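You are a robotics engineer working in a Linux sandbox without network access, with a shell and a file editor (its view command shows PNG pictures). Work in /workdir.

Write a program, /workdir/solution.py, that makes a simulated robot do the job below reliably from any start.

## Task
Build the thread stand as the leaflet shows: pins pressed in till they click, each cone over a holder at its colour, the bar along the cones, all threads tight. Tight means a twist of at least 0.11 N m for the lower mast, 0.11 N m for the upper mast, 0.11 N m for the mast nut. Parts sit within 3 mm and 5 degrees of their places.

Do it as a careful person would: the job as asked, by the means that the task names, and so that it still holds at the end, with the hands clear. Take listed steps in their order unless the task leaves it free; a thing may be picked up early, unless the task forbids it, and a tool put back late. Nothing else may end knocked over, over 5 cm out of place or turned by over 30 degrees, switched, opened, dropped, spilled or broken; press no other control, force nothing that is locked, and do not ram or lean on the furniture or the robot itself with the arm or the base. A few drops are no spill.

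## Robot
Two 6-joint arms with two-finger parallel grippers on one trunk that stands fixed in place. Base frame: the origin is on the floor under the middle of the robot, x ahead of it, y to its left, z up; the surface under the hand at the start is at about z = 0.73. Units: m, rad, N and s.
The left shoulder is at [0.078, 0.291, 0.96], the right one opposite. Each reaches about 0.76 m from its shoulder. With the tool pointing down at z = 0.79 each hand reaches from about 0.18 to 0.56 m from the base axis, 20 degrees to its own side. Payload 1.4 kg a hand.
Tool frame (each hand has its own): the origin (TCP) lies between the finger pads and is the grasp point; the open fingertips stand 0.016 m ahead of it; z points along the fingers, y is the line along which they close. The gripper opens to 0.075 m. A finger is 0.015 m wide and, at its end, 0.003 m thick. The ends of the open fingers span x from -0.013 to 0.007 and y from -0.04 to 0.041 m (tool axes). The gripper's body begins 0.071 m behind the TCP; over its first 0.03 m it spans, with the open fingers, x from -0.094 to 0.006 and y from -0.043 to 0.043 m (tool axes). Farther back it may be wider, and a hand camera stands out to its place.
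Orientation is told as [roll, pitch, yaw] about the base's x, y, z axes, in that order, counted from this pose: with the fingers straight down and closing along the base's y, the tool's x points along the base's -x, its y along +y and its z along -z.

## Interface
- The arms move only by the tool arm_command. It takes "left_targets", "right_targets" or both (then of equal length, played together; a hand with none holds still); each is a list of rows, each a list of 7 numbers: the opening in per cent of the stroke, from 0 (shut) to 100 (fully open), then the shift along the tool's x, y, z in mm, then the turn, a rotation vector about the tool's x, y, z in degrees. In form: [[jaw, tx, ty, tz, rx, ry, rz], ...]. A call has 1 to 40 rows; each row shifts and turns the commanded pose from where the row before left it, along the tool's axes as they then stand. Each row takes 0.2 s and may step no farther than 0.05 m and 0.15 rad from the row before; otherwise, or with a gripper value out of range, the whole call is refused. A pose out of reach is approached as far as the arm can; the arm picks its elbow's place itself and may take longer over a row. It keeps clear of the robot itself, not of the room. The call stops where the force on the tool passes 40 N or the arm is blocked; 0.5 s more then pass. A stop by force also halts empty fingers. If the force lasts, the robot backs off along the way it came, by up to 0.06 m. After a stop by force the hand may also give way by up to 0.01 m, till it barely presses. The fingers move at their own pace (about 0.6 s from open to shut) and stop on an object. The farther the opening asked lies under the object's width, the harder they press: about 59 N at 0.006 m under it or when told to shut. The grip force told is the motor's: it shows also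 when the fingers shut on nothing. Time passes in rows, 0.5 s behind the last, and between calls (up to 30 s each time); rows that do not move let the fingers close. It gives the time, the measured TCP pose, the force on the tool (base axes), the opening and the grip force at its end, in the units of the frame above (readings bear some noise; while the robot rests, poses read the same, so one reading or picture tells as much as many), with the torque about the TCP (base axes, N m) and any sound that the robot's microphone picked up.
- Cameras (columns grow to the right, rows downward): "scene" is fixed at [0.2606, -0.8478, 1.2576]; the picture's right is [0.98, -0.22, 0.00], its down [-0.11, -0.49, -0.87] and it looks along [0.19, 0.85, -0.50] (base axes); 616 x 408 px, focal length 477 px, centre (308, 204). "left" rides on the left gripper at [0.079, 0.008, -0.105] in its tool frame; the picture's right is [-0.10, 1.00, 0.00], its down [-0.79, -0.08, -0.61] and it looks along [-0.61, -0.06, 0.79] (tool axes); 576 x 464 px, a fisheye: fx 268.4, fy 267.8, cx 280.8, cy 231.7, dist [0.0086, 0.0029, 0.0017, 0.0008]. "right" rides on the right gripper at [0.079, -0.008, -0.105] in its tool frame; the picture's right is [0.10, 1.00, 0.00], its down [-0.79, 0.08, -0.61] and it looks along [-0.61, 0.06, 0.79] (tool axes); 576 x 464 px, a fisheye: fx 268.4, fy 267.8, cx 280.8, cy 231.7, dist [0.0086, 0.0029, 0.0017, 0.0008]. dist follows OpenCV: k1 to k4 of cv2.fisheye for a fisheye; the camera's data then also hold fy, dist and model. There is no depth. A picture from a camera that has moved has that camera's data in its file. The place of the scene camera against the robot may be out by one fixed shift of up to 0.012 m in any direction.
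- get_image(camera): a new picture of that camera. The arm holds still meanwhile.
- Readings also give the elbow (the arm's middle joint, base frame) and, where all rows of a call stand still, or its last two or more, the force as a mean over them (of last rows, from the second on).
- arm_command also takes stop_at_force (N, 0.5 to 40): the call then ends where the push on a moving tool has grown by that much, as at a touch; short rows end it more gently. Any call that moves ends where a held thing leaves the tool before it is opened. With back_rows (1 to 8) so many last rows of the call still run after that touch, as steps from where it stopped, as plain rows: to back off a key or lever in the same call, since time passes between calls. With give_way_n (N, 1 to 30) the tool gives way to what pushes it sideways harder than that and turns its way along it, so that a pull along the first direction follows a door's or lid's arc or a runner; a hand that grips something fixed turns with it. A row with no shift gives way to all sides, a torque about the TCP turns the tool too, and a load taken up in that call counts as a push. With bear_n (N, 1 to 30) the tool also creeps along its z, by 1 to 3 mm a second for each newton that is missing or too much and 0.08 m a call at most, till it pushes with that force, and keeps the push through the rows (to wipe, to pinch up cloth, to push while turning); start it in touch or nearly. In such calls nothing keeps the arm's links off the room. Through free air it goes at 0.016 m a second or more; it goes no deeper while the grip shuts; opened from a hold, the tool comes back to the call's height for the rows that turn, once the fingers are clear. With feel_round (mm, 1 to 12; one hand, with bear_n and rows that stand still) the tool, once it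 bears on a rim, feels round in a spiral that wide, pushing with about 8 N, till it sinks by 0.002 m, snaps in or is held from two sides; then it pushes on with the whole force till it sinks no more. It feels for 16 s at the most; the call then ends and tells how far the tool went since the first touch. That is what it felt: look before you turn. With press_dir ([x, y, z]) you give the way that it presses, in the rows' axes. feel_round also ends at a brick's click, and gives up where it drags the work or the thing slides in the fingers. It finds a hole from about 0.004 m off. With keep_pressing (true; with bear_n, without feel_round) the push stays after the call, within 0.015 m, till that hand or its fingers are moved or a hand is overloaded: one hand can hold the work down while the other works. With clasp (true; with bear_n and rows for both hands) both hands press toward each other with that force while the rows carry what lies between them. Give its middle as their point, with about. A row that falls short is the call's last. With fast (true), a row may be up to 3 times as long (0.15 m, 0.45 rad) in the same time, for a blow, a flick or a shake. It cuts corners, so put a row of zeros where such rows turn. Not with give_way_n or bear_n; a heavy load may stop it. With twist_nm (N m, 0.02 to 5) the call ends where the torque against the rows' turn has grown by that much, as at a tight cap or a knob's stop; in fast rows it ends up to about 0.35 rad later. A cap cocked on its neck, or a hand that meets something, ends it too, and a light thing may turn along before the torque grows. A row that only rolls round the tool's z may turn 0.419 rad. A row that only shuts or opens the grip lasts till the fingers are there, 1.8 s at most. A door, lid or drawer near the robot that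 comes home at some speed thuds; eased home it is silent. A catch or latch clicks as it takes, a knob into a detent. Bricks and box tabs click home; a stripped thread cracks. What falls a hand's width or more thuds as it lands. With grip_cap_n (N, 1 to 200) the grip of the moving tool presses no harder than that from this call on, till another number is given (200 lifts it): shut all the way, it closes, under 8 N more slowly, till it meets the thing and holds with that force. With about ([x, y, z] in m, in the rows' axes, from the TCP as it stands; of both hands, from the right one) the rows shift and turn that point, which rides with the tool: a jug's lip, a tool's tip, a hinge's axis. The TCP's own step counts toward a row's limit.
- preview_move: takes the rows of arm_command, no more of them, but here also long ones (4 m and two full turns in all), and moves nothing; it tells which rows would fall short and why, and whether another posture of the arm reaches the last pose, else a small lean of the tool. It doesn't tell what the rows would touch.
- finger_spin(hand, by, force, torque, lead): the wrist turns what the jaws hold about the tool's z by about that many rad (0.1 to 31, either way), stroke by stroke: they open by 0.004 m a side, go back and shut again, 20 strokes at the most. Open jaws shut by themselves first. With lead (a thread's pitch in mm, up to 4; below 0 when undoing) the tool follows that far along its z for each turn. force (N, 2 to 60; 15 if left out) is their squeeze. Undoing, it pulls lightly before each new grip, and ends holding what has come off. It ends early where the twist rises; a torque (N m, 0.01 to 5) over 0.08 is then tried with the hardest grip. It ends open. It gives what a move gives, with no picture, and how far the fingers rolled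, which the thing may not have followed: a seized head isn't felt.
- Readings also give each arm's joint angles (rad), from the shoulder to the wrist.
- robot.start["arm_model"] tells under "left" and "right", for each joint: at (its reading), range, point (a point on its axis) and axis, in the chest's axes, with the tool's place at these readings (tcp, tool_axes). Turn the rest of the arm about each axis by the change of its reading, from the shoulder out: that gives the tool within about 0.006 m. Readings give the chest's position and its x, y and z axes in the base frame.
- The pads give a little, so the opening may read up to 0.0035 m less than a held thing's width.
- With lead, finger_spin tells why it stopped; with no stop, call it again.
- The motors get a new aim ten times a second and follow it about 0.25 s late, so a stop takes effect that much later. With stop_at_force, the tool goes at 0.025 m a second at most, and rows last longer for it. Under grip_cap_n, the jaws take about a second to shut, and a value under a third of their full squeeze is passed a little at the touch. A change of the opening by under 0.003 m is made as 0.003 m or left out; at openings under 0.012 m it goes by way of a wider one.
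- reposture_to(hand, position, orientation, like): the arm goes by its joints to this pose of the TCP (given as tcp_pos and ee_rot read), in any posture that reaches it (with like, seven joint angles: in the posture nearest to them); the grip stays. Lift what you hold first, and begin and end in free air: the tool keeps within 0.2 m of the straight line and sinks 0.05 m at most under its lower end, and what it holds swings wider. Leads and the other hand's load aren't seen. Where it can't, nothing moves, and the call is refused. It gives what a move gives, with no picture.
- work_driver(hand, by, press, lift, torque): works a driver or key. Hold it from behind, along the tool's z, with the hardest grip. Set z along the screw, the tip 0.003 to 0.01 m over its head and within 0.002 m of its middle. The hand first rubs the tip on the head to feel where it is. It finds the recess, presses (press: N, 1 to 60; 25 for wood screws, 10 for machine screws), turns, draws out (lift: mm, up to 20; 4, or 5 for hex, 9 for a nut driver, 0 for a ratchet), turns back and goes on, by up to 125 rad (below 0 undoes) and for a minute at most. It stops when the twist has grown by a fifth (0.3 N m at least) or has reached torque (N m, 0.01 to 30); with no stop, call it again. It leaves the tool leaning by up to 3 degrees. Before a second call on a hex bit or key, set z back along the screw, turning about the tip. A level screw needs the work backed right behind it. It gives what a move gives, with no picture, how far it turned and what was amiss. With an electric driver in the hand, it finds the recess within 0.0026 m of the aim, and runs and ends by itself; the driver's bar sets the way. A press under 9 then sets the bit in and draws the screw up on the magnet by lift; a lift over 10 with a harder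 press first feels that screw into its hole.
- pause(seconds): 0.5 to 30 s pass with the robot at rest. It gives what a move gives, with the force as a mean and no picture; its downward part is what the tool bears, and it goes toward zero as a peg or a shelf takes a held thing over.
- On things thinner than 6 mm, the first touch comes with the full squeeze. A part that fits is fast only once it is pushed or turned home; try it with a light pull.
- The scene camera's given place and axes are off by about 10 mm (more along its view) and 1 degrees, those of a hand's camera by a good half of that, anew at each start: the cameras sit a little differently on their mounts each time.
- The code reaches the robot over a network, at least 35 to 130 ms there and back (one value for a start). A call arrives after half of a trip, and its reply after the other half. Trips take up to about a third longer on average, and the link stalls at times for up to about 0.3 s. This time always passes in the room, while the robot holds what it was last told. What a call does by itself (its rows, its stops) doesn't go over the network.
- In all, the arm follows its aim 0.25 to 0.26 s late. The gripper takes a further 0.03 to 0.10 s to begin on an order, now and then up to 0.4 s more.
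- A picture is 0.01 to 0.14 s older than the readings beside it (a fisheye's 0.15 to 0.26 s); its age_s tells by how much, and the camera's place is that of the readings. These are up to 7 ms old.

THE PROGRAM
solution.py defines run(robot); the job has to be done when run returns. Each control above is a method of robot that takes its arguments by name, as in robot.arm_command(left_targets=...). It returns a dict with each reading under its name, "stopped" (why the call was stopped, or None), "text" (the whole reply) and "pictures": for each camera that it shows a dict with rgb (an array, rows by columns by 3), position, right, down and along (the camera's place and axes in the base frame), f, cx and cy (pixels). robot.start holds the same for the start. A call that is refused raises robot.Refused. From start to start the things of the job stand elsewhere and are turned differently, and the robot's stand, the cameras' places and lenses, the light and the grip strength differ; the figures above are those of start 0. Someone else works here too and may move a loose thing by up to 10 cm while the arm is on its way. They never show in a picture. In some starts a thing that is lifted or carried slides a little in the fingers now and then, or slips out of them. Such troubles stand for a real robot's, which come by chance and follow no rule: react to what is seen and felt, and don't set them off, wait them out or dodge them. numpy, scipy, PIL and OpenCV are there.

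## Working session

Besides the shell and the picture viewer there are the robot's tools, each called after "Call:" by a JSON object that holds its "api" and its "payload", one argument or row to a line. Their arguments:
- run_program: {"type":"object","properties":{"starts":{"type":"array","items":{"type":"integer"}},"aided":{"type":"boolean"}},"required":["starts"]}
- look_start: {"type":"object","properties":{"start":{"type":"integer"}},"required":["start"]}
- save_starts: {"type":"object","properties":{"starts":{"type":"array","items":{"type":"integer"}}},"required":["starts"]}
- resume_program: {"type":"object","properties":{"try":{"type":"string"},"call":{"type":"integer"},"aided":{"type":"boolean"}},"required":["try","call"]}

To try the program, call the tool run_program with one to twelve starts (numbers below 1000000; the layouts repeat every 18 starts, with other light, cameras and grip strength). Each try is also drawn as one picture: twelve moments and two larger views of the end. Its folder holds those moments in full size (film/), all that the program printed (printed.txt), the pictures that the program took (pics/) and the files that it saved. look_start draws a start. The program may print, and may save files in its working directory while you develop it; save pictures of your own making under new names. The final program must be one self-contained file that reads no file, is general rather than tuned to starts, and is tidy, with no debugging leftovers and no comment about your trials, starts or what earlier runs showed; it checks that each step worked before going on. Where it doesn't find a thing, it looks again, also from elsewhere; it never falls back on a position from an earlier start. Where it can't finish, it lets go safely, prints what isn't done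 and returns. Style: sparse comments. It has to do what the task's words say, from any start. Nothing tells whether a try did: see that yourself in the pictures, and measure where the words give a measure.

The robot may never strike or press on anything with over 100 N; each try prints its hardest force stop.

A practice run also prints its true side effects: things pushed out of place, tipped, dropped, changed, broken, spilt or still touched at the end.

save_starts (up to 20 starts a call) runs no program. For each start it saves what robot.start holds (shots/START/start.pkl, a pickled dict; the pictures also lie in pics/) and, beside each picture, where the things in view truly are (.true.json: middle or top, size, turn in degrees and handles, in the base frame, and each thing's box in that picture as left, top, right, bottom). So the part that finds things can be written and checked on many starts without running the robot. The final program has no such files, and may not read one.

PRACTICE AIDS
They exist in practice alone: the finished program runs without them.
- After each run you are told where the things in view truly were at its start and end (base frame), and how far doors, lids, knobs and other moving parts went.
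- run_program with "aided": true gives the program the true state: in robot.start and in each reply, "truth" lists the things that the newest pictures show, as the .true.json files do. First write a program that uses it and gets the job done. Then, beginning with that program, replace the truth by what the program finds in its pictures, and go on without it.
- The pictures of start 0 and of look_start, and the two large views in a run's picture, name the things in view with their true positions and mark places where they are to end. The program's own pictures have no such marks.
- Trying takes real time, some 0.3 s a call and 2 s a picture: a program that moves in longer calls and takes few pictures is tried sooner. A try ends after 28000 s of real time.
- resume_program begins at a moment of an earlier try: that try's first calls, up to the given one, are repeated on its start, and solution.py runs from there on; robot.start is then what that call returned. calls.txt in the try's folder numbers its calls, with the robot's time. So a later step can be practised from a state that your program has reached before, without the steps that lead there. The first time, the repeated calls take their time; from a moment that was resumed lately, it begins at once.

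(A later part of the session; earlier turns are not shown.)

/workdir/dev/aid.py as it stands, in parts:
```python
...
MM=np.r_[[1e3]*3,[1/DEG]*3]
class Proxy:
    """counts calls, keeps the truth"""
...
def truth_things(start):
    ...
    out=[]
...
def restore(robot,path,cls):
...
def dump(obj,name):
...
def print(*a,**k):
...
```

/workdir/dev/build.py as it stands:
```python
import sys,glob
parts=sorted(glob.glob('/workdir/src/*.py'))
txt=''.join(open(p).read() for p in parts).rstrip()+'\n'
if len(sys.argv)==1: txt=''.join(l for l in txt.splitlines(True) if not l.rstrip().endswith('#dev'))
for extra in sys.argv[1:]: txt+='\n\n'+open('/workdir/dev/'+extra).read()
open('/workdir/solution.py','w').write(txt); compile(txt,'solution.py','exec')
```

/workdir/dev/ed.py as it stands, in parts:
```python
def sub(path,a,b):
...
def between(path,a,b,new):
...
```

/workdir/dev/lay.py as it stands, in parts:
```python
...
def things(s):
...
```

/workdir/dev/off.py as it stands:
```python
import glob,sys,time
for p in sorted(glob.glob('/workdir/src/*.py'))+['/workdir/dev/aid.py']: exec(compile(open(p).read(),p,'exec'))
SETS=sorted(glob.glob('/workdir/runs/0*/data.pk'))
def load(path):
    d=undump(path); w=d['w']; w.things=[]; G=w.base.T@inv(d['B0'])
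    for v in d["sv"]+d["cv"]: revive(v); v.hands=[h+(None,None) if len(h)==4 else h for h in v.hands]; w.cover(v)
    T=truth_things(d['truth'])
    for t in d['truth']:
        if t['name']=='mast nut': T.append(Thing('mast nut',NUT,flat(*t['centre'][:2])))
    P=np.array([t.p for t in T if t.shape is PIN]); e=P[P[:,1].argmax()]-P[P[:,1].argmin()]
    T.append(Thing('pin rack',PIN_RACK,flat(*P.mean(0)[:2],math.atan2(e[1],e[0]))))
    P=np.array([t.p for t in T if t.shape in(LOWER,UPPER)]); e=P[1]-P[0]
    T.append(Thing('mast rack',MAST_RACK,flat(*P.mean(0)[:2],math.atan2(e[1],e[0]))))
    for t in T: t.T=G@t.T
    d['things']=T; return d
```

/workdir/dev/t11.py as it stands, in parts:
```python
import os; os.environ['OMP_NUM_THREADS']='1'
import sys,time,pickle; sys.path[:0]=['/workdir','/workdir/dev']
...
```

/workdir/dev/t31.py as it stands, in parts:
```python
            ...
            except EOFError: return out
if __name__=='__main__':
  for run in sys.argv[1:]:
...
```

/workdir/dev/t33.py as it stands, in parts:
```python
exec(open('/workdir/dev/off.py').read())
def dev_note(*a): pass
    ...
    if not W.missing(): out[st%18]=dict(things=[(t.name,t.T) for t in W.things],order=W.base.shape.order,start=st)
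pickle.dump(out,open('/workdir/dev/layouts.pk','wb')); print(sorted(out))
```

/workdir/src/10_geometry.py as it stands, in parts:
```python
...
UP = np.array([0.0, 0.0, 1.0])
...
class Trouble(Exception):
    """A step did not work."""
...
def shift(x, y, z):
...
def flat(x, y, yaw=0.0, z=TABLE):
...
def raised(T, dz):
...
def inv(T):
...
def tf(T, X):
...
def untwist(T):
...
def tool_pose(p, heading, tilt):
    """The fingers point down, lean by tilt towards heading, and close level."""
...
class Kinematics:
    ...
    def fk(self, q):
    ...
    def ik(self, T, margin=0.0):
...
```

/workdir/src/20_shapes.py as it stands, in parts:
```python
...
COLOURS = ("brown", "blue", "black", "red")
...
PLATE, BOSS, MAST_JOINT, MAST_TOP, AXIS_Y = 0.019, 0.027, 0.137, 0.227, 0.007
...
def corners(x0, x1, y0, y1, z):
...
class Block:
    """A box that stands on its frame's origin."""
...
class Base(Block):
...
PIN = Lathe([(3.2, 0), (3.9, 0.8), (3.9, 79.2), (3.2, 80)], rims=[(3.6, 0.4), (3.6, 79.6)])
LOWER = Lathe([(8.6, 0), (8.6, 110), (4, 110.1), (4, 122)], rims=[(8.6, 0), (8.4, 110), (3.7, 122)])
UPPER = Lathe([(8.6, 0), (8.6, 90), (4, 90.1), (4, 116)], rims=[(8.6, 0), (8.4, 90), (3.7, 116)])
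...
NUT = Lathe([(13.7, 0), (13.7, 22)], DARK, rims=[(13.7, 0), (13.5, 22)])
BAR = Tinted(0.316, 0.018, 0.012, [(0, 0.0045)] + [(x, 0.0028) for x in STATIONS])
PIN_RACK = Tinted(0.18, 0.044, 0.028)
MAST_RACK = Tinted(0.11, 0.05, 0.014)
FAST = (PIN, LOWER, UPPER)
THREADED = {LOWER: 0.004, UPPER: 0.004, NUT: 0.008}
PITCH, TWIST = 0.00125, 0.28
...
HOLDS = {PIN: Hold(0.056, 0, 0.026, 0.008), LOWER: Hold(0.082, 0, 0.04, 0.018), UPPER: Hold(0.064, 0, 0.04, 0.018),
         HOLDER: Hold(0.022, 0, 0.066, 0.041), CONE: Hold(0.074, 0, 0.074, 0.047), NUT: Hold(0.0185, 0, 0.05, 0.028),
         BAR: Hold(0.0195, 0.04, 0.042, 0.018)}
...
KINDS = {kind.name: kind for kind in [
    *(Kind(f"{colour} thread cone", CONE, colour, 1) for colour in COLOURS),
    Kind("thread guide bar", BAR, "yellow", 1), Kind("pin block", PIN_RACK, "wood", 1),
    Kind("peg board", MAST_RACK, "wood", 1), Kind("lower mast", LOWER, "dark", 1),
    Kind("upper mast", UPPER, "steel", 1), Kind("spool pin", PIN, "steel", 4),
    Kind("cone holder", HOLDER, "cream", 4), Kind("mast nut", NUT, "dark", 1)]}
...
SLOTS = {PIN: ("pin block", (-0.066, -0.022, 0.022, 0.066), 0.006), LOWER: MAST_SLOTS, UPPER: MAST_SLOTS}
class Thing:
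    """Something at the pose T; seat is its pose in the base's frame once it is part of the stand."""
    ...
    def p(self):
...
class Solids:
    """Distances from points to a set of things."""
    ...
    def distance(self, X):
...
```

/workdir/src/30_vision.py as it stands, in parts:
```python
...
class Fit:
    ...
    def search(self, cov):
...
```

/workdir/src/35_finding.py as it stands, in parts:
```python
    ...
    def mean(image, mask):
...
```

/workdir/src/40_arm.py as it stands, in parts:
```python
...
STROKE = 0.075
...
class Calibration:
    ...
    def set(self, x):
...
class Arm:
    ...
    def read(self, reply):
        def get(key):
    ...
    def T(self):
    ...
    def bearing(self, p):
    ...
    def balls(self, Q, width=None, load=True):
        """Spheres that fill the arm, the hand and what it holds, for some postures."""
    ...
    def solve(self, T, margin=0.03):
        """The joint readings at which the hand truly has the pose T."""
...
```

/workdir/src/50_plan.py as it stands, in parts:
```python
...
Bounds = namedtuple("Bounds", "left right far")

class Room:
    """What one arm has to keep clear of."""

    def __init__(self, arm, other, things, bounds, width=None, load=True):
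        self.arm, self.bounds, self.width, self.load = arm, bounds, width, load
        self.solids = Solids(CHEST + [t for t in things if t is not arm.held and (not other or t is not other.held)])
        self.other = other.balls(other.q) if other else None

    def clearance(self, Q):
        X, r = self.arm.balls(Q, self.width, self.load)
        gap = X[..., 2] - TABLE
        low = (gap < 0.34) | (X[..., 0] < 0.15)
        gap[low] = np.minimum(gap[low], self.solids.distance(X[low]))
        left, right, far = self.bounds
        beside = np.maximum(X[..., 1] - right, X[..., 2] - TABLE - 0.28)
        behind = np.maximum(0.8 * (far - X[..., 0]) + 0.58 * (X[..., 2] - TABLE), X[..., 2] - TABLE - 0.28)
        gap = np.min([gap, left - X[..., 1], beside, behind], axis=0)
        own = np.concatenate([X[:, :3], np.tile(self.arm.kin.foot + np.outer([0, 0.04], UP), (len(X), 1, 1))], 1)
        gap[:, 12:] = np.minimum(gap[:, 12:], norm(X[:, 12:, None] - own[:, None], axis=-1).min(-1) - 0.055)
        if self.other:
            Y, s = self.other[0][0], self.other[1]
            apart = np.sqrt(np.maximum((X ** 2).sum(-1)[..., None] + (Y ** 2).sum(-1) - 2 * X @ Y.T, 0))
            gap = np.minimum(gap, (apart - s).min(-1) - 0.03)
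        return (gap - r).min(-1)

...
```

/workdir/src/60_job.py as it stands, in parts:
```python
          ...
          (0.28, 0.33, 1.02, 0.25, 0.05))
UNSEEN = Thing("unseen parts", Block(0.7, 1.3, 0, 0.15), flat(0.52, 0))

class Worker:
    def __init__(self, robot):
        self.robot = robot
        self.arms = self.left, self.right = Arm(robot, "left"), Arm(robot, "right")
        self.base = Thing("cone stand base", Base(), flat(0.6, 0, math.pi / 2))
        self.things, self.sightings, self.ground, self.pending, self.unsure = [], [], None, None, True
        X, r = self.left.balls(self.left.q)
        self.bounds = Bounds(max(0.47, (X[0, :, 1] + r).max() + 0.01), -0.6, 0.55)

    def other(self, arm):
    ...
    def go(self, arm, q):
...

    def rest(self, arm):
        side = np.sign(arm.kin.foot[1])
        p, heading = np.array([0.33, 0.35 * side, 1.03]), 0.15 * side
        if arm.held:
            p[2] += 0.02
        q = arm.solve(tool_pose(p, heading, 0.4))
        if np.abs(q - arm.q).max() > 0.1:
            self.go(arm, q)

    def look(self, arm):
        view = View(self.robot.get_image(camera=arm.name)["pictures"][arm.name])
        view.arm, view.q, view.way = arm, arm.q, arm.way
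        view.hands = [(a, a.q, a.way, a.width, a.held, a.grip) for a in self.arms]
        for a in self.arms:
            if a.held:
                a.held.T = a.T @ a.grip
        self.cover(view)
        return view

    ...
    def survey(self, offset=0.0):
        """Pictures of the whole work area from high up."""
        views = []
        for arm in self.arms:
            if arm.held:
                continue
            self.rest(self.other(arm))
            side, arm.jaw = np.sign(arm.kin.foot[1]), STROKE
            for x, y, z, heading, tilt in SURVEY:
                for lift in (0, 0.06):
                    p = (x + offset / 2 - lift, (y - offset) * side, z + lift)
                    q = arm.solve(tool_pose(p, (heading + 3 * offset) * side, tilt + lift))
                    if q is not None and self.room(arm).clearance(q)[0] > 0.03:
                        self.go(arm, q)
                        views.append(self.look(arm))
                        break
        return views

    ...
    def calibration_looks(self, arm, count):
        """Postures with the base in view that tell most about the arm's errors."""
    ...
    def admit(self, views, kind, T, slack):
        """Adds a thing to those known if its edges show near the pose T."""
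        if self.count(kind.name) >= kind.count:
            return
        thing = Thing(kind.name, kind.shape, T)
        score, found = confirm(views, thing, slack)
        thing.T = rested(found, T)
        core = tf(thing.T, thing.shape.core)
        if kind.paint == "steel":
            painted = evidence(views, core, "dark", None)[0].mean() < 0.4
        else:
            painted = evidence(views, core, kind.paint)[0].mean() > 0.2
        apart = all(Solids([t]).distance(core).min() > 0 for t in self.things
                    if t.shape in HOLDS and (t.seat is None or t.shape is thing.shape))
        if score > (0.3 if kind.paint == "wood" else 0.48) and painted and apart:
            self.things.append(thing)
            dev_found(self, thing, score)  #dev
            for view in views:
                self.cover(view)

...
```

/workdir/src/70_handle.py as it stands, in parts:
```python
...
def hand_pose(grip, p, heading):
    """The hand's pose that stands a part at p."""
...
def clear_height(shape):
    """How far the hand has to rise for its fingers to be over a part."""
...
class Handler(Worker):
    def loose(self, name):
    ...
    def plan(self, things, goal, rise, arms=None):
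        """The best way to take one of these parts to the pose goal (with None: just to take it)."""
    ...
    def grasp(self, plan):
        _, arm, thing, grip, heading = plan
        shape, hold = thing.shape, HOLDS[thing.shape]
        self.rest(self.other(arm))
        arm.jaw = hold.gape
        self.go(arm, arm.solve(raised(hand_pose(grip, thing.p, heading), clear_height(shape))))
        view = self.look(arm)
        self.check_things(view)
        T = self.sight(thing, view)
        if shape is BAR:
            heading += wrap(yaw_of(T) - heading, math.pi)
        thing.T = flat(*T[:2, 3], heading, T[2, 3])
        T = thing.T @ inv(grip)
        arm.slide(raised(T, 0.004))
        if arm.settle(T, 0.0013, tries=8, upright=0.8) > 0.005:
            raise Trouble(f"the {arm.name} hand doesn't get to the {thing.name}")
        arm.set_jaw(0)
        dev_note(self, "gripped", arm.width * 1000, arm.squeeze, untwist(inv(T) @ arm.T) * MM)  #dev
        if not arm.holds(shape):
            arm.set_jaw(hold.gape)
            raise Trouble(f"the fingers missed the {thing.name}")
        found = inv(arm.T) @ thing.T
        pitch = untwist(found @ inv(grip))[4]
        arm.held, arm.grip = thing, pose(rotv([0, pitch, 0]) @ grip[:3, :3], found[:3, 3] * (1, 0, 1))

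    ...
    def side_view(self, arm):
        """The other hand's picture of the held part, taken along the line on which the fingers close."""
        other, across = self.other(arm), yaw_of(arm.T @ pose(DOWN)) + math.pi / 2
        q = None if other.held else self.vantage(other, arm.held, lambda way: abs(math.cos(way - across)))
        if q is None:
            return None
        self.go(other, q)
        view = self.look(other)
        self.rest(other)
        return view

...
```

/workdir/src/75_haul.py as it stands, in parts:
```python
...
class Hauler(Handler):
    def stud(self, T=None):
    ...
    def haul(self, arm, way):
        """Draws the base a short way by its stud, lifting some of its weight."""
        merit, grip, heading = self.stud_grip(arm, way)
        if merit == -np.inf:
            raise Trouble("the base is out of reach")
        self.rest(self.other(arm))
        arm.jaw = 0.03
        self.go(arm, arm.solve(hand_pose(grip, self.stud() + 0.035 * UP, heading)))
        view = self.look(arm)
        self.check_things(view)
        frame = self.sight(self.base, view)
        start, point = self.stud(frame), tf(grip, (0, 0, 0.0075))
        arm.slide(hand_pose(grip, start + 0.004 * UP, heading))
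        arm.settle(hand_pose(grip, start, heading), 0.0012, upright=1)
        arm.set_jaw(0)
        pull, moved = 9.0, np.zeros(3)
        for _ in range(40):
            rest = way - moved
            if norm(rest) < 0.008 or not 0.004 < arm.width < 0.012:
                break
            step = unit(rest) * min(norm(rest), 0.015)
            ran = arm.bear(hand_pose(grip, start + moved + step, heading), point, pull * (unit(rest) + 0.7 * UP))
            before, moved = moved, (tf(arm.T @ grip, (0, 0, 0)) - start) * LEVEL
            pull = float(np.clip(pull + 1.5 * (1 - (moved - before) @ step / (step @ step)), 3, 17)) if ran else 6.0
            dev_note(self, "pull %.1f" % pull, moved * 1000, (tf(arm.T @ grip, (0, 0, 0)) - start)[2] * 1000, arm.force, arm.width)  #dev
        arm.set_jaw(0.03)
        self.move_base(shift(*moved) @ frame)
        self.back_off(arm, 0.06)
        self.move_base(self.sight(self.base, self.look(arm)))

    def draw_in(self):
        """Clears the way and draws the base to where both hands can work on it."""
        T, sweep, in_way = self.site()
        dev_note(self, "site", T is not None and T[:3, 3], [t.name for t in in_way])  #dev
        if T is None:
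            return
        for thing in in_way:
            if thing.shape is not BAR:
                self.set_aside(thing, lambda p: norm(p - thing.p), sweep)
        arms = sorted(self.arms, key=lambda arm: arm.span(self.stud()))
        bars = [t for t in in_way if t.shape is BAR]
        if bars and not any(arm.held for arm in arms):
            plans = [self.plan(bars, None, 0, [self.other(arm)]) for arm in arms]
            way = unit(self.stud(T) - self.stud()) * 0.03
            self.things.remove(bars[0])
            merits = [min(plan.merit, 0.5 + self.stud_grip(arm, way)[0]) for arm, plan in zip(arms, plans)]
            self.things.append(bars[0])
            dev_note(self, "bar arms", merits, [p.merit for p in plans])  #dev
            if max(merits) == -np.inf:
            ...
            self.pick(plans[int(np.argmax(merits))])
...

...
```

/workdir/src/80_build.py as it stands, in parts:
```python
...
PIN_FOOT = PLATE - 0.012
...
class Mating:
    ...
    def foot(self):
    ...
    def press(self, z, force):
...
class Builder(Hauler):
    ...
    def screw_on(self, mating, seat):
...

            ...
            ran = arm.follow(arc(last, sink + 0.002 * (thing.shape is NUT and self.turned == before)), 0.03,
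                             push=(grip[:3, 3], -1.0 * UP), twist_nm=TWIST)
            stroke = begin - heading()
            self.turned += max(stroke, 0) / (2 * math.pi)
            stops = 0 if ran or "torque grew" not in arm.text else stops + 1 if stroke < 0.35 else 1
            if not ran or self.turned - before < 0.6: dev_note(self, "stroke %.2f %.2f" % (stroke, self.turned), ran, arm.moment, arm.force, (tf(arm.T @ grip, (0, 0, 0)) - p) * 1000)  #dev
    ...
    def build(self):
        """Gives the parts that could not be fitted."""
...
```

```bash
cd /workdir && cat > dev/t34.py <<'EOF'
exec(open('/workdir/dev/off.py').read())
sys.path.insert(0,'/workdir/dev'); from lay import things
L=pickle.load(open('/workdir/dev/layouts.pk','rb'))
ALL={}
for s in range(18):
    tr=things(s); T=truth_things(tr); names=[t.name for t in T]
    nut=[t for t in tr if t['name']=='mast nut']
    P=np.array([t.p for t in T if t.shape is PIN]); e=P[P[:,1].argmax()]-P[P[:,1].argmin()]
    T.append(Thing('pin block',PIN_RACK,flat(*P.mean(0)[:2],math.atan2(e[1],e[0]))))
    P=np.array([t.p for t in T if t.shape in(LOWER,UPPER)]); e=P[1]-P[0]
    T.append(Thing('peg board',MAST_RACK,flat(*P.mean(0)[:2],math.atan2(e[1],e[0]))))
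    B=[t for t in T if 'base' in t.name][0]
    if nut: T.append(Thing('mast nut',NUT,flat(*nut[0]['centre'][:2])))
    elif s in L:
        d=dict(L[s]['things']); T.append(Thing('mast nut',NUT,flat(*(B.T@inv(d['cone stand base'])@d['mast nut'])[:2,3])))
    ALL[s]=[(t.name,t.T) for t in T]; print(s,len(T),T[-1].name,T[-1].p[:2])
pickle.dump(ALL,open('/workdir/dev/all.pk','wb'))
def draw(things,title='',extra=None):
    im=np.full((330,470,3),255,np.uint8)
    def P(X): X=np.atleast_2d(X); return np.c_[235-X[:,1]*400,340-X[:,0]*400].astype(np.int32)
    for t in things:
        col={'red':(0,0,255),'blu':(255,0,0),'bro':(30,70,130),'bla':(0,0,0),'thr':(0,200,255),'mas':(255,0,255),'low':(0,0,0),'upp':(150,150,150)}.get(t.name[:3],(0,150,0))
        cv2.polylines(im,[cv2.convexHull(P(tf(t.T,np.vstack(t.shape.slices))))],True,col,2)
    for y in(.3,-.3): cv2.circle(im,tuple(P([.06,y])[0]),4,(0,0,0),-1); cv2.circle(im,tuple(P([.06,y])[0]),240,(200,200,200),1)
    cv2.putText(im,title,(10,30),0,1,(0,0,0),2); cv2.rectangle(im,(0,0),(469,329),(0,0,0)); return im
def mk(n,T): return Thing(n,Base() if 'base' in n else KINDS[n].shape,T)
ims=[draw([mk(*x) for x in ALL[s]],str(s)) for s in range(18)]; ims+=[ims[0]*0+255]*2
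cv2.imwrite('v/a.png',np.vstack([np.hstack(ims[4*i:4*i+4]) for i in range(5)]))
EOF
python3 dev/t34.py
```

```text
0 19 mast nut [ 0.51 -0.04]
1 19 mast nut [ 0.6  -0.36]
2 19 mast nut [ 0.33 -0.07]
3 19 mast nut [ 0.36 -0.01]
4 19 mast nut [ 0.62 -0.34]
5 19 mast nut [0.47 0.11]
6 18 peg board [0.56 0.28]
7 19 mast nut [ 0.26 -0.14]
8 19 mast nut [0.39 0.06]
9 18 peg board [0.57 0.3 ]
10 18 peg board [0.65 0.2 ]
11 19 mast nut [ 0.42 -0.  ]
12 18 peg board [0.5  0.32]
13 18 peg board [0.64 0.24]
14 18 peg board [0.7  0.24]
15 18 peg board [0.62 0.3 ]
16 18 peg board [0.59 0.4 ]
17 19 mast nut [ 0.32 -0.04]
```

View /workdir/v/a.png

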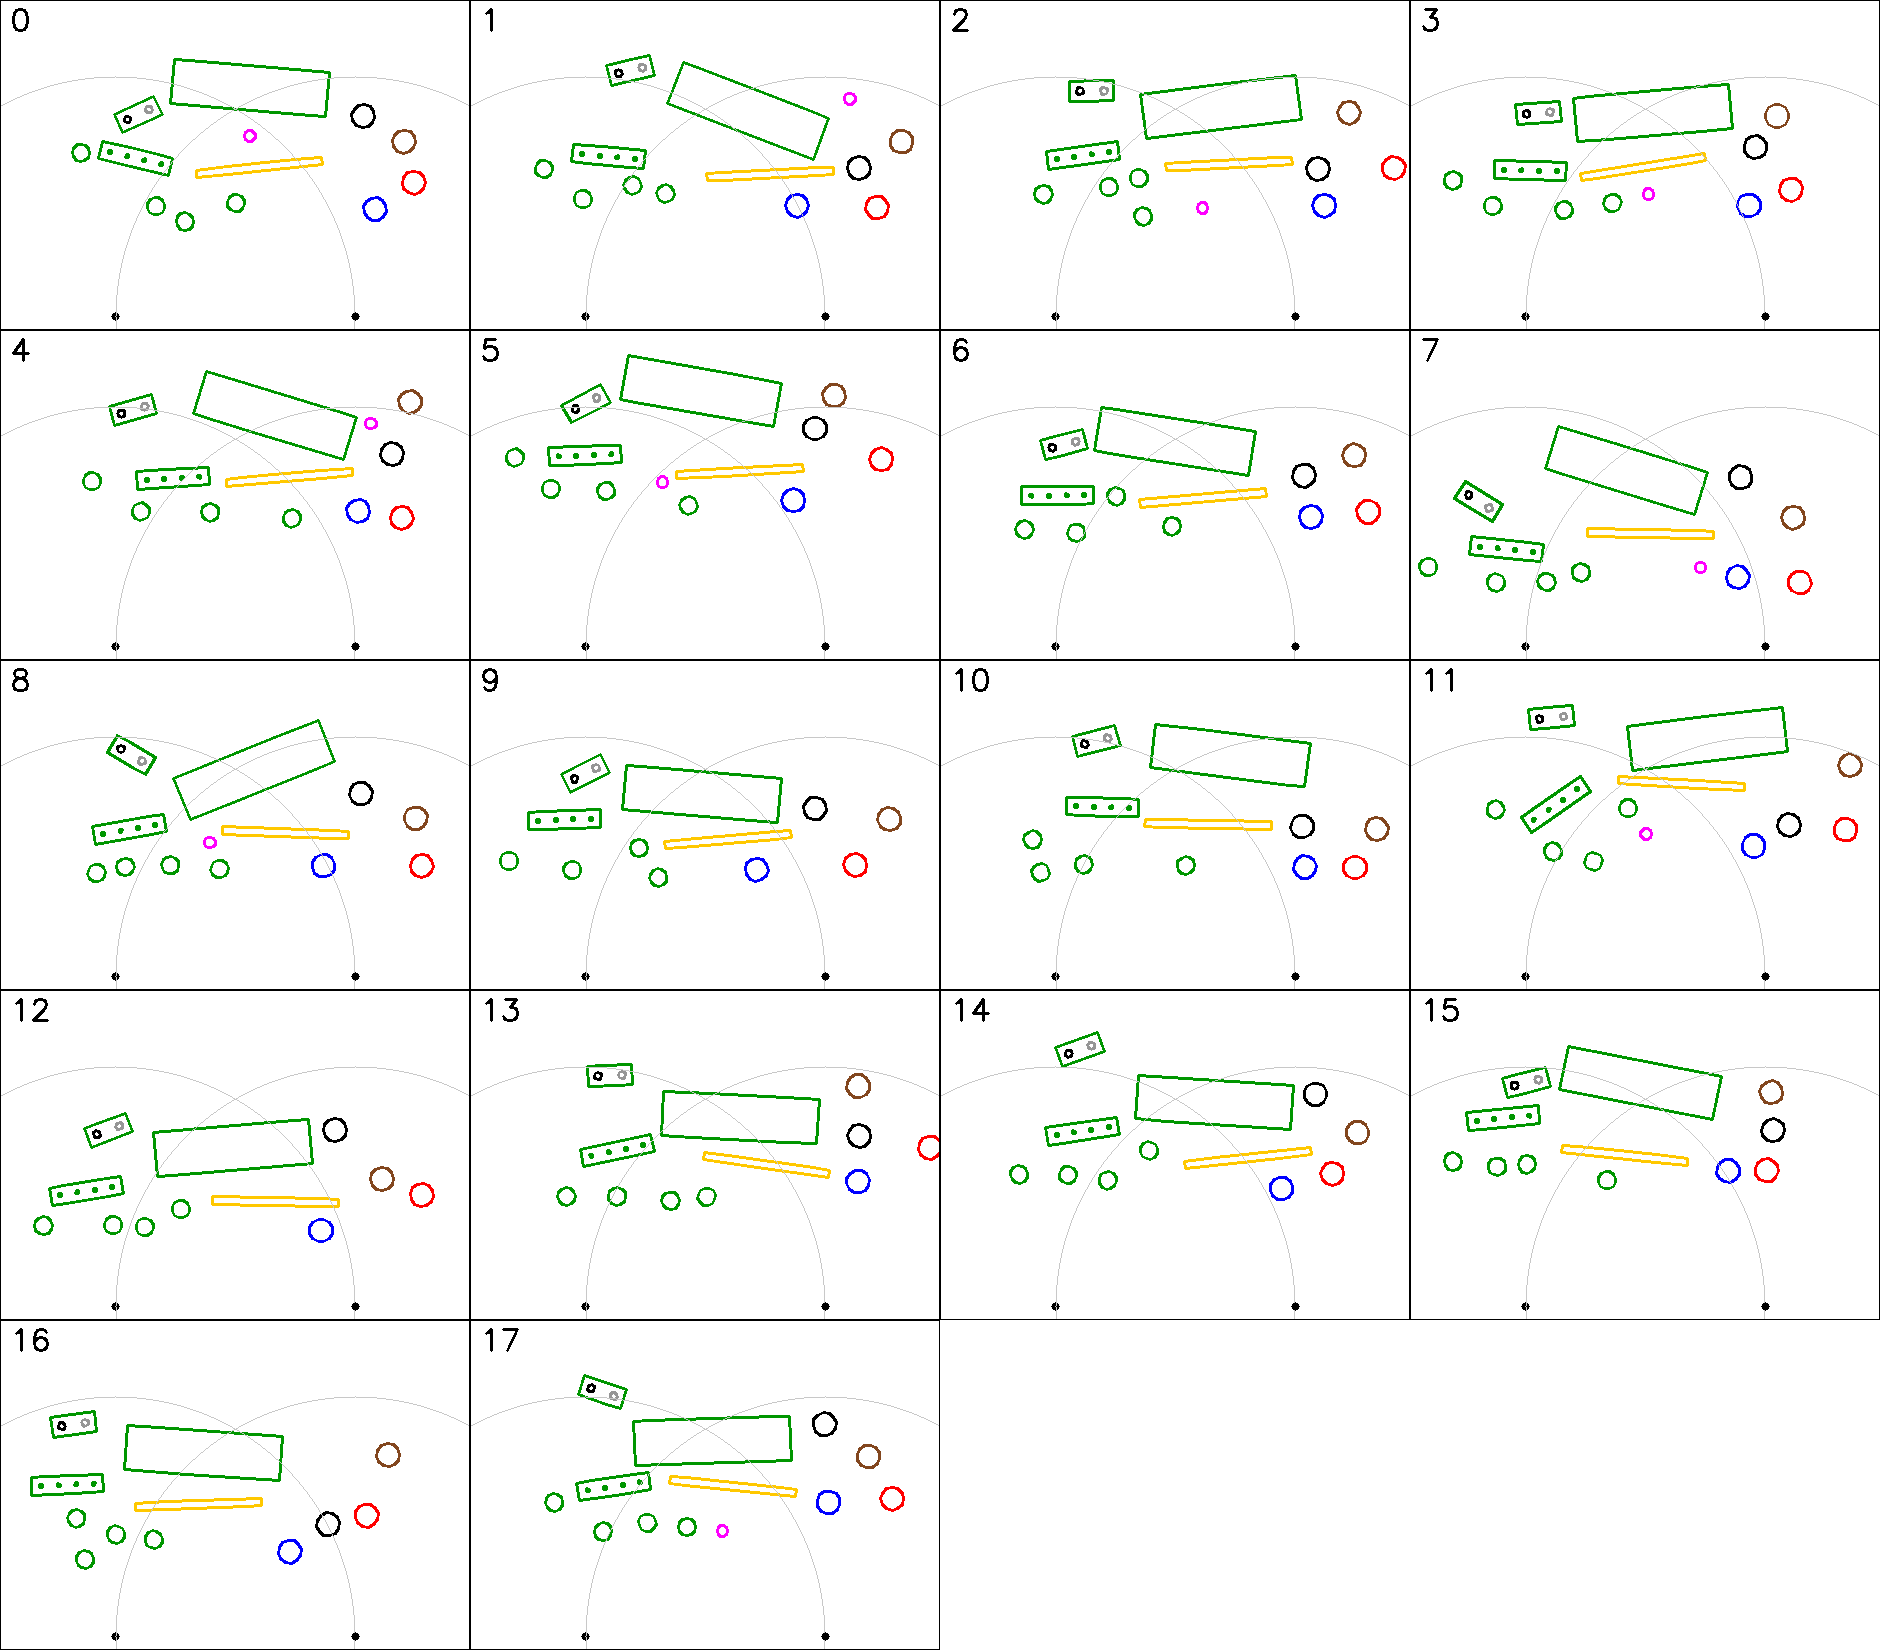

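```bash
cd /workdir && cat > dev/e20.py <<'EOF'
def run(robot):
    w=Builder(Proxy(robot)); rng=np.random.default_rng(0); out=[]
    w.unsure=False; w.things=[Thing('x',Block(.7,1.3,0,.12),flat(.52,0))]
    for still,mover in((w.right,w.left),(w.left,w.right)):
        w.rest(still); w.rest(mover); side=np.sign(still.kin.foot[1]); n=0
        room=Room(mover,still,[],Bounds(9,-9,9))
        Y,s=still.balls(still.q)
        while n<60:
            p=np.array([rng.uniform(.25,.55),side*rng.uniform(0.05,.4),rng.uniform(.8,1.05)])
            q=mover.solve(tool_pose(p,mover.bearing(p)+rng.uniform(-1,1),rng.uniform(.3,1)),.05)
            if q is None: continue
            Q=np.linspace(mover.q,q,30); X,r=mover.balls(Q)
            D=norm(X[:,:,None]-Y[0],axis=-1)-r[:,None]-s; gap=D.min((1,2))
            if gap.min()>.1: continue
            poses=[mover.command]+list(mover.kin.fk(Q[1:]))
            rows=[[100,*map(float,untwist(inv(a)@b)*MM)] for a,b in zip(poses,poses[1:])]
            t=robot.preview_move(**{mover.name+'_targets':rows})['text']; n+=1
            import re
            m=re.search(r'row (\d+)[^)]*other arm',t); k=int(m[1]) if m else None
            if n<3: print(t[:400])
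            kk=k if k else int(gap.argmin()); i,j=np.unravel_index(D[kk].argmin(),D[kk].shape)
            print(mover.name,k,'gap %.0f %.0f'%(gap[kk]*1e3,gap[kk-1]*1e3),i,j)
            out.append((mover.name,Q,still.q,k))
    pickle.dump(out,open('meet.pk','wb'))
EOF
python3 dev/build.py aid.py e20.py
```

```text
(no output)
```

Call:
{"api": "run_program", "payload": {
  "starts": [109],
  "aided": true
}}

```text
start 109: the program ran to its end; ended at 24 s after 124 calls; force stops 0; side effects: none; picture: runs/035_start109/film.png
truly, at the start (base frame, m): cone stand base middle [0.573, -0.108, 0.749], turned -111.0 degrees; cone holder middle [0.427, 0.403, 0.748], turned -145.0 degrees; brown thread cone middle [0.496, -0.491, 0.785], turned 34.0 degrees; cone holder middle [0.352, 0.305, 0.748], turned 179.0 degrees; blue thread cone middle [0.336, -0.23, 0.785], turned -135.0 degrees; cone holder middle [0.386, 0.181, 0.748], turned -84.0 degrees; black thread cone middle [0.43, -0.385, 0.785], turned 168.0 degrees; cone holder middle [0.366, 0.099, 0.748], turned 7.0 degrees; red thread cone middle [0.331, -0.43, 0.785], turned -6.0 degrees; thread guide bar middle [0.415, -0.163, 0.736], turned -87.0 degrees; spool pin middle [0.465, 0.307, 0.776], turned -5.0 degrees; spool pin middle [0.461, 0.263, 0.776], turned -5.0 degrees; spool pin middle [0.457, 0.219, 0.776], turned -5.0 degrees; spool pin middle [0.453, 0.175, 0.776], turned -5.0 degrees; lower mast middle [0.667, 0.216, 0.807], turned 14.0 degrees; upper mast middle [0.681, 0.157, 0.804], turned 14.0 degrees
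truly, at the end (base frame, m): cone stand base middle [0.573, -0.108, 0.749], turned -111.0 degrees; cone holder middle [0.427, 0.403, 0.748], turned -145.0 degrees; brown thread cone middle [0.496, -0.491, 0.785], turned 34.0 degrees; cone holder middle [0.352, 0.305, 0.748], turned 179.0 degrees; blue thread cone middle [0.336, -0.23, 0.785], turned -135.0 degrees; cone holder middle [0.386, 0.181, 0.748], turned -84.0 degrees; black thread cone middle [0.43, -0.385, 0.785], turned 168.0 degrees; cone holder middle [0.366, 0.099, 0.748], turned 7.0 degrees; red thread cone middle [0.331, -0.43, 0.785], turned -6.0 degrees; thread guide bar middle [0.415, -0.163, 0.736], turned -87.0 degrees; spool pin middle [0.465, 0.307, 0.776], turned -5.0 degrees; spool pin middle [0.461, 0.263, 0.776], turned -5.0 degrees; spool pin middle [0.457, 0.219, 0.776], turned -5.0 degrees; spool pin middle [0.453, 0.175, 0.776], turned -5.0 degrees; lower mast middle [0.667, 0.216, 0.807], turned 14.0 degrees; upper mast middle [0.681, 0.157, 0.804], turned 14.0 degrees
```

```bash
cd /workdir && head -8 runs/035_start109/out.txt | cut -c1-400; echo; echo met; grep -E "^(left|right) [0-9]+ gap" runs/035_start109/out.txt | sort -k4 -n | awk '{printf "%s(%s,%s:%s,%s) ", substr($1,1,1),$4,$5,$6,$7}'; echo; echo free; grep -E "^(left|right) None" runs/035_start109/out.txt | sort -k4 -n | awk '{printf "%s(%s:%s,%s) ", substr($1,1,1),$4,$6,$7}'
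cat > dev/t35.py <<'EOF'
exec(open('/workdir/dev/off.py').read())
class R: start={}; Refused=None
w=restore(R,'runs/034_start109/s11.ck',Builder)
exec(open('/workdir/dev/t31.py').read().split("if __name__")[0])
D=load('runs/034_start109/lag.pk'); d=[d for d in D if not d['ran'] and d['n']>520][0]
qr=[e for e in D if e['arm']=='right' and e['n']<d['n']][-1]['q']
X,r=w.left.balls(d['q']); Y,s=w.right.balls(qr); G=norm(X[0][:,None]-Y[0],axis=-1)-r[:,None]-s
print(G.min(),np.unravel_index(G.argmin(),G.shape),d['q'],d['goal'],qr,len(r))
EOF
python3 dev/t35.py
```

```text
every row is in reach
left None gap 96 112 11 28
every row is in reach
left None gap 21 30 11 36
left None gap 77 96 43 38
left None gap 62 67 43 36
left None gap 48 68 42 28
left None gap 58 66 11 18

met
l(7,8:11,57) 
free
r(-13:50,31) l(-10:43,36) l(-6:42,36) l(4:43,36) l(6:43,12) r(10:42,31) r(15:42,13) r(17:42,27) r(17:42,39) l(18:52,12) r(18:42,13) r(19:42,41) l(21:11,36) l(21:42,20) l(24:11,26) l(26:43,36) r(29:34,37) r(29:42,13) r(30:42,31) r(30:43,13) l(31:11,0) l(33:11,36) r(33:11,31) r(33:43,31) r(36:42,37) r(37:11,31) r(38:42,37) r(41:43,13) r(41:42,19) r(41:42,13) r(46:42,31) l(47:43,26) l(48:11,26) l(48:42,28) r(48:11,31) r(48:43,37) l(49:11,30) l(50:11,12) r(50:11,31) r(51:43,31) l(52:11,30) r(52:42,37) r(52:43,13) l(55:43,12) l(55:43,16) l(57:42,12) l(57:43,12) r(57:43,31) r(57:42,35) l(58:11,18) l(58:43,30) r(59:11,31) r(59:11,37) l(61:43,36) l(62:43,36) l(64:11,26) l(65:43,30) r(65:11,37) l(66:43,36) r(66:11,31) l(67:43,36) l(67:11,34) l(67:43,42) r(67:42,13) l(68:11,30) l(69:11,30) l(71:11,30) l(72:43,30) l(72:43,18) r(72:11,19) l(73:43,12) l(74:43,32) l(75:43,12) l(75:43,30) l(75:42,30) l(76:11,36) l(76:35,36) l(77:43,38) r(78:42,13) l(79:43,12) l(80:11,30) r(80:34,37) r(80:42,41) r(81:42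,37) l(82:11,18) r(82:42,27) r(82:11,37) r(83:42,31) l(84:43,30) r(84:52,13) l(86:43,36) l(86:43,30) l(86:43,42) r(86:11,39) r(86:11,31) r(87:43,13) r(88:42,37) r(88:43,37) r(88:43,13) r(89:43,13) r(90:11,33) l(91:43,12) l(91:43,12) l(92:11,30) l(92:11,30) r(93:43,37) r(93:42,41) r(94:42,37) r(95:42,31) l(96:42,18) l(96:11,28) l(96:43,36) r(96:42,27) r(97:34,39) r(98:42,31) l(99:11,20) r(99:42,31) r(99:42,37) r(99:43,13) 0.020771518395462082 (np.int64(11), np.int64(36)) [1.1 1.  0.8 0.5 1.5 0. ] [1.2 1.1 0.8 0.4 1.6 0. ] [-0.2 -0.2  1.8  1.1  1.6 -0. ] 58
```

```bash
cd /workdir && cat > /tmp/p5.py <<'EOF'
exec(open('/workdir/dev/ed.py').read())
between('src/60_job.py','    def rest(self, arm):','    def look(','''    def rest(self, arm, spare=None):
        """Parks an arm; higher up if the other one needs room for the posture spare."""
        side = np.sign(arm.kin.foot[1])
        for x, z, tilt in RESTS:
            q = arm.solve(tool_pose((x, 0.35 * side, z + 0.02 * bool(arm.held)), 0.15 * side, tilt))
            if spare is None or apart(arm.balls(q), self.other(arm).balls(spare)).min() > 0.09:
                break
        if np.abs(q - arm.q).max() > 0.1:
            self.go(arm, q)

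    def visit(self, arm, T):
        """Takes a hand to the pose T, with the other one out of its way."""
        q = arm.solve(T)
        self.rest(self.other(arm), q)
        self.go(arm, q)

''')
sub('src/60_job.py','UNSEEN =','''# Where it rests: x, z, tilt.
RESTS = ((0.33, 1.03, 0.4), (0.35, 1.15, 0.7), (0.35, 1.3, 1.1))
UNSEEN =''')
sub('src/50_plan.py','''            Y, s = self.other[0][0], self.other[1]
            apart = np.sqrt(np.maximum((X ** 2).sum(-1)[..., None] + (Y ** 2).sum(-1) - 2 * X @ Y.T, 0))
            gap = np.minimum(gap, (apart - s).min(-1) - 0.03)
''','''            gap = np.minimum(gap, apart((X, 0), self.other) - 0.035)
''')
sub('src/50_plan.py','class Room:','''def apart(moving, still):
    """How far each sphere of an arm, in each of its postures, is from the other arm."""
    (X, r), ([Y], s) = moving, still
    return (np.sqrt(np.maximum((X ** 2).sum(-1)[..., None] + (Y ** 2).sum(-1) - 2 * X @ Y.T, 0)) - s).min(-1) - r


class Room:''')
sub('src/60_job.py','apart = all(','free = all(');sub('src/60_job.py','and painted and apart','and painted and free')
sub('src/70_handle.py','''        self.rest(self.other(arm))
        arm.jaw = hold.gape
        self.go(arm, arm.solve(raised(hand_pose(grip, thing.p, heading), clear_height(shape))))''','''        arm.jaw = hold.gape
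        self.visit(arm, raised(hand_pose(grip, thing.p, heading), clear_height(shape)))''')
sub('src/70_handle.py','''        self.rest(self.other(arm))
        self.go(arm, arm.solve(hand_pose(arm.grip, p + 0.03 * UP, heading)))''','''        self.visit(arm, hand_pose(arm.grip, p + 0.03 * UP, heading))''')
sub('src/70_handle.py','''        view = self.look(other)
        self.rest(other)''','''        view = self.look(other)
        self.rest(other, arm.q)''')
sub('src/75_haul.py','''        self.rest(self.other(arm))
        arm.jaw = 0.03
        self.go(arm, arm.solve(hand_pose(grip, self.stud() + 0.035 * UP, heading)))''','''        arm.jaw = 0.03
        self.visit(arm, hand_pose(grip, self.stud() + 0.035 * UP, heading))''')
sub('src/80_build.py','''        self.rest(self.other(arm))
        self.go(arm, arm.solve(hand_pose(arm.grip, goal[:3, 3] + over * UP + peek, heading)))''','''        self.visit(arm, hand_pose(arm.grip, goal[:3, 3] + over * UP + peek, heading))''')
EOF
python3 /tmp/p5.py
cat > dev/dry.py <<'EOF'
"""dry run of the planning: perfect arms, known things.  python3 dev/dry.py first last [level]"""
import os; os.environ['OMP_NUM_THREADS']=os.environ['OPENBLAS_NUM_THREADS']='1'
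exec(open('/workdir/dev/off.py').read())
import traceback
ALL=pickle.load(open('/workdir/dev/all.pk','rb')); VERB=os.environ.get('V')
def mk(n,T): return Thing(n,Base() if 'base' in n else KINDS[n].shape,T.copy())
def draw(things,title='',ground=None):
    im=np.full((330,520,3),255,np.uint8)
    def P(X): X=np.atleast_2d(X); return np.c_[260-X[:,1]*400,340-X[:,0]*400].astype(np.int32)
    for t in things:
        col={'red':(0,0,255),'blu':(255,0,0),'bro':(30,70,130),'bla':(0,0,0),'thr':(0,200,255),'mas':(255,0,255),'low':(0,0,0),'upp':(150,150,150)}.get(t.name[:3],(0,150,0))
        cv2.polylines(im,[cv2.convexHull(P(tf(t.T,np.vstack(t.shape.slices))))],True,col,2)
    if ground is not None: cv2.polylines(im,[P(ground[:,0])],True,(220,220,220),1)
    for y in(.3,-.3): cv2.circle(im,tuple(P([.06,y])[0]),4,(0,0,0),-1); cv2.circle(im,tuple(P([.06,y])[0]),240,(200,200,200),1)
    cv2.putText(im,title,(10,20),0,.5,(0,0,0),1); cv2.rectangle(im,(0,0),(519,329),(0,0,0)); return im
def groups(things):
    G=[[t] for t in things if t.shape not in FAST]
    for g in G: g+=[t for t in things if t.shape in FAST and t.seat is None and SLOTS[t.shape][0]==g[0].name]
    return G
def gap(g,things):
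    rest=[t for t in things if t not in g]
    return min((Solids(rest).distance(tf(t.T,t.shape.balls[:,:3]))-t.shape.balls[:,3]).min() for t in g)
def nudge(rng,g,things,far,turn,least=.012,lim=None):
    old=[t.T for t in g]
    for _ in range(50):
        a=rng.uniform(0,7); d=far*rng.uniform(.5,1); c=g[0].p
        M=shift(c[0]+d*math.cos(a),c[1]+d*math.sin(a),0)@flat(0,0,rng.uniform(-turn,turn),0)@shift(-c[0],-c[1],0)
        for t,T in zip(g,old): t.T=M@T
        if gap(g,things)>least and .2<g[0].p[0]<.72 and -.6<g[0].p[1]<.55 and (lim is None or g[0].p[1]<lim): return True
        for t,T in zip(g,old): t.T=T
def layout(seed,level):
    rng=np.random.default_rng(seed); things=[mk(*x) for x in ALL[seed%18]]
    if not any(t.shape is NUT for t in things):
        n=Thing('mast nut',NUT,None); things.append(n)
        while True:
            n.T=flat(rng.uniform(.28,.62),rng.uniform(-.36,.15))
            if gap([n],things)>.025: break
    if level:
        M=shift(rng.normal(0,.008*level),rng.normal(0,.015*level),0)@shift(.45,0,0)@flat(0,0,rng.normal(0,.02*level),0)@shift(-.45,0,0)
        for t in things: t.T=M@t.T
        for g in groups(things): nudge(rng,g,things,.02*level,.1*level,.02)
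    return things,rng
class Dummy: T=np.eye(4)
class DryArm(Arm):
    def play(s,poses,jaws=None,**o):
        w=s.w; s.text,s.stopped='',None; w.calls+=1; w.rows+=len(poses)
        if 'twist_nm' in o and w.turned>THREADED[s.held.shape]/PITCH-.3: s.text='torque grew'; return False
        Q=[s.kin.ik(T) for T in poses]
        if any(q is None for q in Q): w.flag('UNREACH %s'%where()); raise Trouble('unreachable row')
        by=where()
        if 'go' not in by.split('<')[:2]:
            c=s.T@s.grip if s.held else s.T; p=c[:3,3]
            near=[t for t in w.things if t is s.held or t.shape in HOLDS and (norm((t.p-p)[:2])<.02 or t.shape is BAR and norm(t.p-p)<.08) or t is w.base and 'haul' in by]
            g=w.room(s,near,load=False).clearance(Q[::2]).min()
            if g<-.004: w.flag('TOUCH %.0f %s'%(g*1e3,by))
        s.way=0.; s.q=Q[-1]; s.command=s.reading=poses[-1]
        if jaws: s.jaw=jaws[-1]
        if s.jaw: s.width=s.jaw
        elif s.held: s.width=HOLDS[s.held.shape].across-.001
        else: s.width=w.expect
        return True
    def realign(s): s.adrift=False
    def strain(s,*a): return np.zeros(6)
def where(): return '<'.join(f.name for f in traceback.extract_stack()[-3:-8:-1] if f.name not in('follow','slide'))
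class Dry(Builder):
    def flag(s,m):
        if m not in s.flags: s.flags.append(m)
    def look(s,arm):
        for a in s.arms:
            if a.held: a.held.T=a.T@a.grip
        return Dummy
    def cover(s,v): pass
    def sight(s,thing,v):
        if thing is s.base and sys._getframe(1).f_code.co_name=='haul' and s.hauled:
            s.hauled=False; return thing.T@shift(0,AXIS_Y,0)@flat(*s.rng.normal(0,.003,2),s.rng.normal(0,.04),0)@shift(0,-AXIS_Y,0)
        s.hauled=sys._getframe(1).f_code.co_name=='haul'
        return thing.T
    def haul(s,*a): s.expect=.007; super().haul(*a)
    def grasp(s,plan):
        s.expect=HOLDS[plan.thing.shape].across-.001; s.picks+=1
        if s.picks==s.victim and (plan.thing.shape not in FAST or s.loose(plan.thing.name)):
            g=[g for g in groups(s.things) if plan.thing in g][0]
            if nudge(s.rng,g,s.things,.1,.3,lim=s.bounds.left-.07): s.moved=g[0].name; raise Trouble('moved')
        super().grasp(plan)
    def check_things(s,v): pass
    def regard_held(s,arm,v,d=False):
        if s.sides and s.side_view(arm) is None: s.flag('noside '+arm.held.name[-6:])
    def press_in(s,m): m.press(PIN_FOOT,1)
    def examine(s,*a): return 1,np.zeros(6)
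    def find_base(s): s.things=[]; s.survey(); s.things=[s.base]; s.bounds=s.bounds._replace(far=max(s.bounds.far,tf(s.base.T,corners(-.195,.195,-.055,.055,0))[:,0].max()+.04))
    def calibrate(s,count,doubt):
        for arm in s.arms:
            s.rest(s.other(arm)); arm.jaw=STROKE; Q=list(s.calibration_looks(arm,count))
            if len(Q)<count: s.flag('few looks')
            for q in Q[:2]: s.go(arm,q)
    def list_things(s,views): s.things=list(s.world)
def dev_note(w,*a):
    if VERB and a[0] in('plan','aside','site','bar arms'): print('  ',*map(fmt,a))
    if a[0]=='plan' and a[1]<getattr(w,'worst',(9,))[0] and a[1]>-9: w.worst=(round(a[1],2),a[2][1][-6:])
    if a[0]=='aside': w.asides.append(a[1].split()[-1])
def dev_mark(w,*a): w.stage=a[0]
def dev_lag(*a): pass
def dev_fit(*a): pass
def dev_trouble(w):
    e=sys.exc_info()
    if str(e[1])!='moved': w.flag('%s: %s @%s'%(w.stage,e[1],'<'.join(f.name for f in traceback.extract_tb(e[2])[::-1][:4])))
_print=print
def print(*a,**k):
    if VERB or not str(a[0]).startswith(('Trouble','Giving')): _print(*a,**k)
def dry(seed,level):
    class R: start=pickle.load(open(f'/workdir/shots/{seed%18}/start.pkl','rb')); Refused=KeyError
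    w=Dry(R); w.world,w.rng=layout(seed,level); w.base=w.world[[t.name for t in w.world].index('cone stand base')]; w.base.shape.order=COLOURS
    w.flags,w.calls,w.rows,w.picks,w.asides,w.stage,w.moved,w.hauled=[],0,0,0,[],'start','',False
    w.victim=int(w.rng.integers(1,19)) if level else -1; w.sides=bool(os.environ.get('SIDES'))
    for a in w.arms:
        a.__class__=DryArm; a.w=w; a.lag[:]=0; a.cal.set(a.cal.MEAN+w.rng.normal(size=29)*a.cal.SIGMA*(level>0)*.8)
    first=draw(w.world); t0=time.process_time(); left=w.build()
    print(seed,'FAIL '+w.stage if left else 'ok','%.0fs'%(time.process_time()-t0),'rows',w.rows,'aside',w.asides,getattr(w,'worst',''),w.moved and 'moved '+w.moved,*['\n      '+f for f in w.flags[:4]])
    if left or VERB: cv2.imwrite(f'/workdir/v/dry{seed}.png',np.hstack([first,draw(w.things,str(seed),w.ground)]))
    return w
if __name__=='__main__':
    for seed in range(int(sys.argv[1]),int(sys.argv[2])): dry(seed,float(sys.argv[3]) if len(sys.argv)>3 else 0)
EOF
(python3 dev/dry.py 0 9 > /tmp/d1.txt 2>&1 & python3 dev/dry.py 9 18 > /tmp/d2.txt 2>&1; wait); cat /tmp/d1.txt /tmp/d2.txt | cut -c1-220
```

```text
The hands are not at rest: there is no free spot for the thread guide bar.
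0 FAIL bearings 6s rows 672 aside ['nut', 'bar', 'bar', 'bar', 'bar', 'bar', 'bar', 'bar']   
      bearings: there is no free spot for the thread guide bar @set_aside<park_bar<persist
1 FAIL bearings 11s rows 739 aside ['cone', 'bar', 'bar', 'bar', 'bar', 'bar', 'bar', 'bar']   
      bearings: there is no free spot for the thread guide bar @set_aside<park_bar<persist
2 FAIL s1 8s rows 3364 aside ['holder', 'bar', 'pin'] (np.float64(1.63), 'ol pin')  
      s1: the spool pin doesn't find its place @offer<bring<mount<persist
The hands are not at rest: there is no free spot for the thread guide bar.
3 FAIL bearings 4s rows 525 aside ['bar', 'bar', 'bar', 'bar', 'bar', 'bar', 'bar']   
      bearings: there is no free spot for the thread guide bar @set_aside<park_bar<persist
4 FAIL bearings 5s rows 620 aside ['bar', 'bar', 'bar', 'bar', 'bar', 'bar', 'bar']   
      bearings: the base is out of reach @haul<haul<draw_in<persist 
      bearings: there is no free spot for the thread guide bar @set_aside<park_bar<persist
5 ok 25s rows 5303 aside ['nut', 'cone', 'holder', 'bar', 'holder'] (np.float64(0.59), 'd cone') 
The hands are not at rest: there is no free spot for the thread guide bar.
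6 FAIL bearings 4s rows 595 aside ['holder', 'bar', 'bar', 'bar', 'bar', 'bar', 'bar', 'bar']   
      bearings: there is no free spot for the thread guide bar @set_aside<park_bar<persist
7 FAIL s8 165s rows 3643 aside ['bar', 'holder', 'holder', 'holder', 'holder', 'holder', 'holder'] (np.float64(0.98), 'holder')  
      s7: the cone holder doesn't find its place @offer<bring<mount<persist 
      s8: there is no free spot for the cone holder @set_aside<bring<mount<persist
8 FAIL s8 15s rows 6990 aside ['nut', 'bar', 'holder'] (np.float64(1.49), 'holder')  
      s0: the spool pin doesn't find its place @offer<bring<mount<persist 
      s7: the cone holder doesn't find its place @offer<bring<mount<persist 
      s8: the cone holder doesn't find its place @offer<bring<mount<persist
9 FAIL s3 6s rows 3249 aside ['bar', 'pin'] (np.float64(1.69), 'ol pin')  
      s3: the spool pin doesn't find its place @offer<bring<mount<persist
10 FAIL s0 6s rows 2897 aside ['nut', 'pin'] (np.float64(1.69), 'ol pin')  
      s0: the spool pin doesn't find its place @offer<bring<mount<persist
11 FAIL s0 8s rows 3374 aside ['nut', 'holder', 'bar', 'bar', 'pin'] (np.float64(1.51), 'ol pin')  
      bearings: the right hand has no free way @go<rest<visit<put_down 
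      s0: the spool pin doesn't find its place @offer<bring<mount<persist
12 FAIL s6 9s rows 4693 aside ['holder'] (np.float64(1.69), 'ol pin')  
      s6: the cone holder doesn't find its place @offer<bring<mount<persist
13 FAIL s1 7s rows 3203 aside ['bar', 'pin'] (np.float64(1.63), 'ol pin')  
      s1: the spool pin doesn't find its place @offer<bring<mount<persist
14 FAIL s0 7s rows 3195 aside ['holder', 'bar', 'pin'] (np.float64(1.51), 'ol pin')  
      s0: the spool pin doesn't find its place @offer<bring<mount<persist
15 FAIL s6 10s rows 4821 aside ['nut', 'bar', 'holder'] (np.float64(1.69), 'r mast')  
      s6: the cone holder doesn't find its place @offer<bring<mount<persist
16 FAIL s0 6s rows 3069 aside ['bar', 'pin'] (np.float64(1.75), 'ol pin')  
      s0: the spool pin doesn't find its place @offer<bring<mount<persist
17 FAIL s1 5s rows 2954 aside ['pin'] (np.float64(1.63), 'ol pin')  
      s1: the spool pin doesn't find its place @offer<bring<mount<persist
```

```bash
cd /workdir && python3 dev/show.py v/a.png 3 0.8 shots/7/pics/000_scene.png shots/5/pics/000_scene.png shots/0/pics/000_scene.png shots/11/pics/000_scene.png shots/12/pics/000_scene.png shots/3/pics/000_scene.png
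```

```text
(no output)
```

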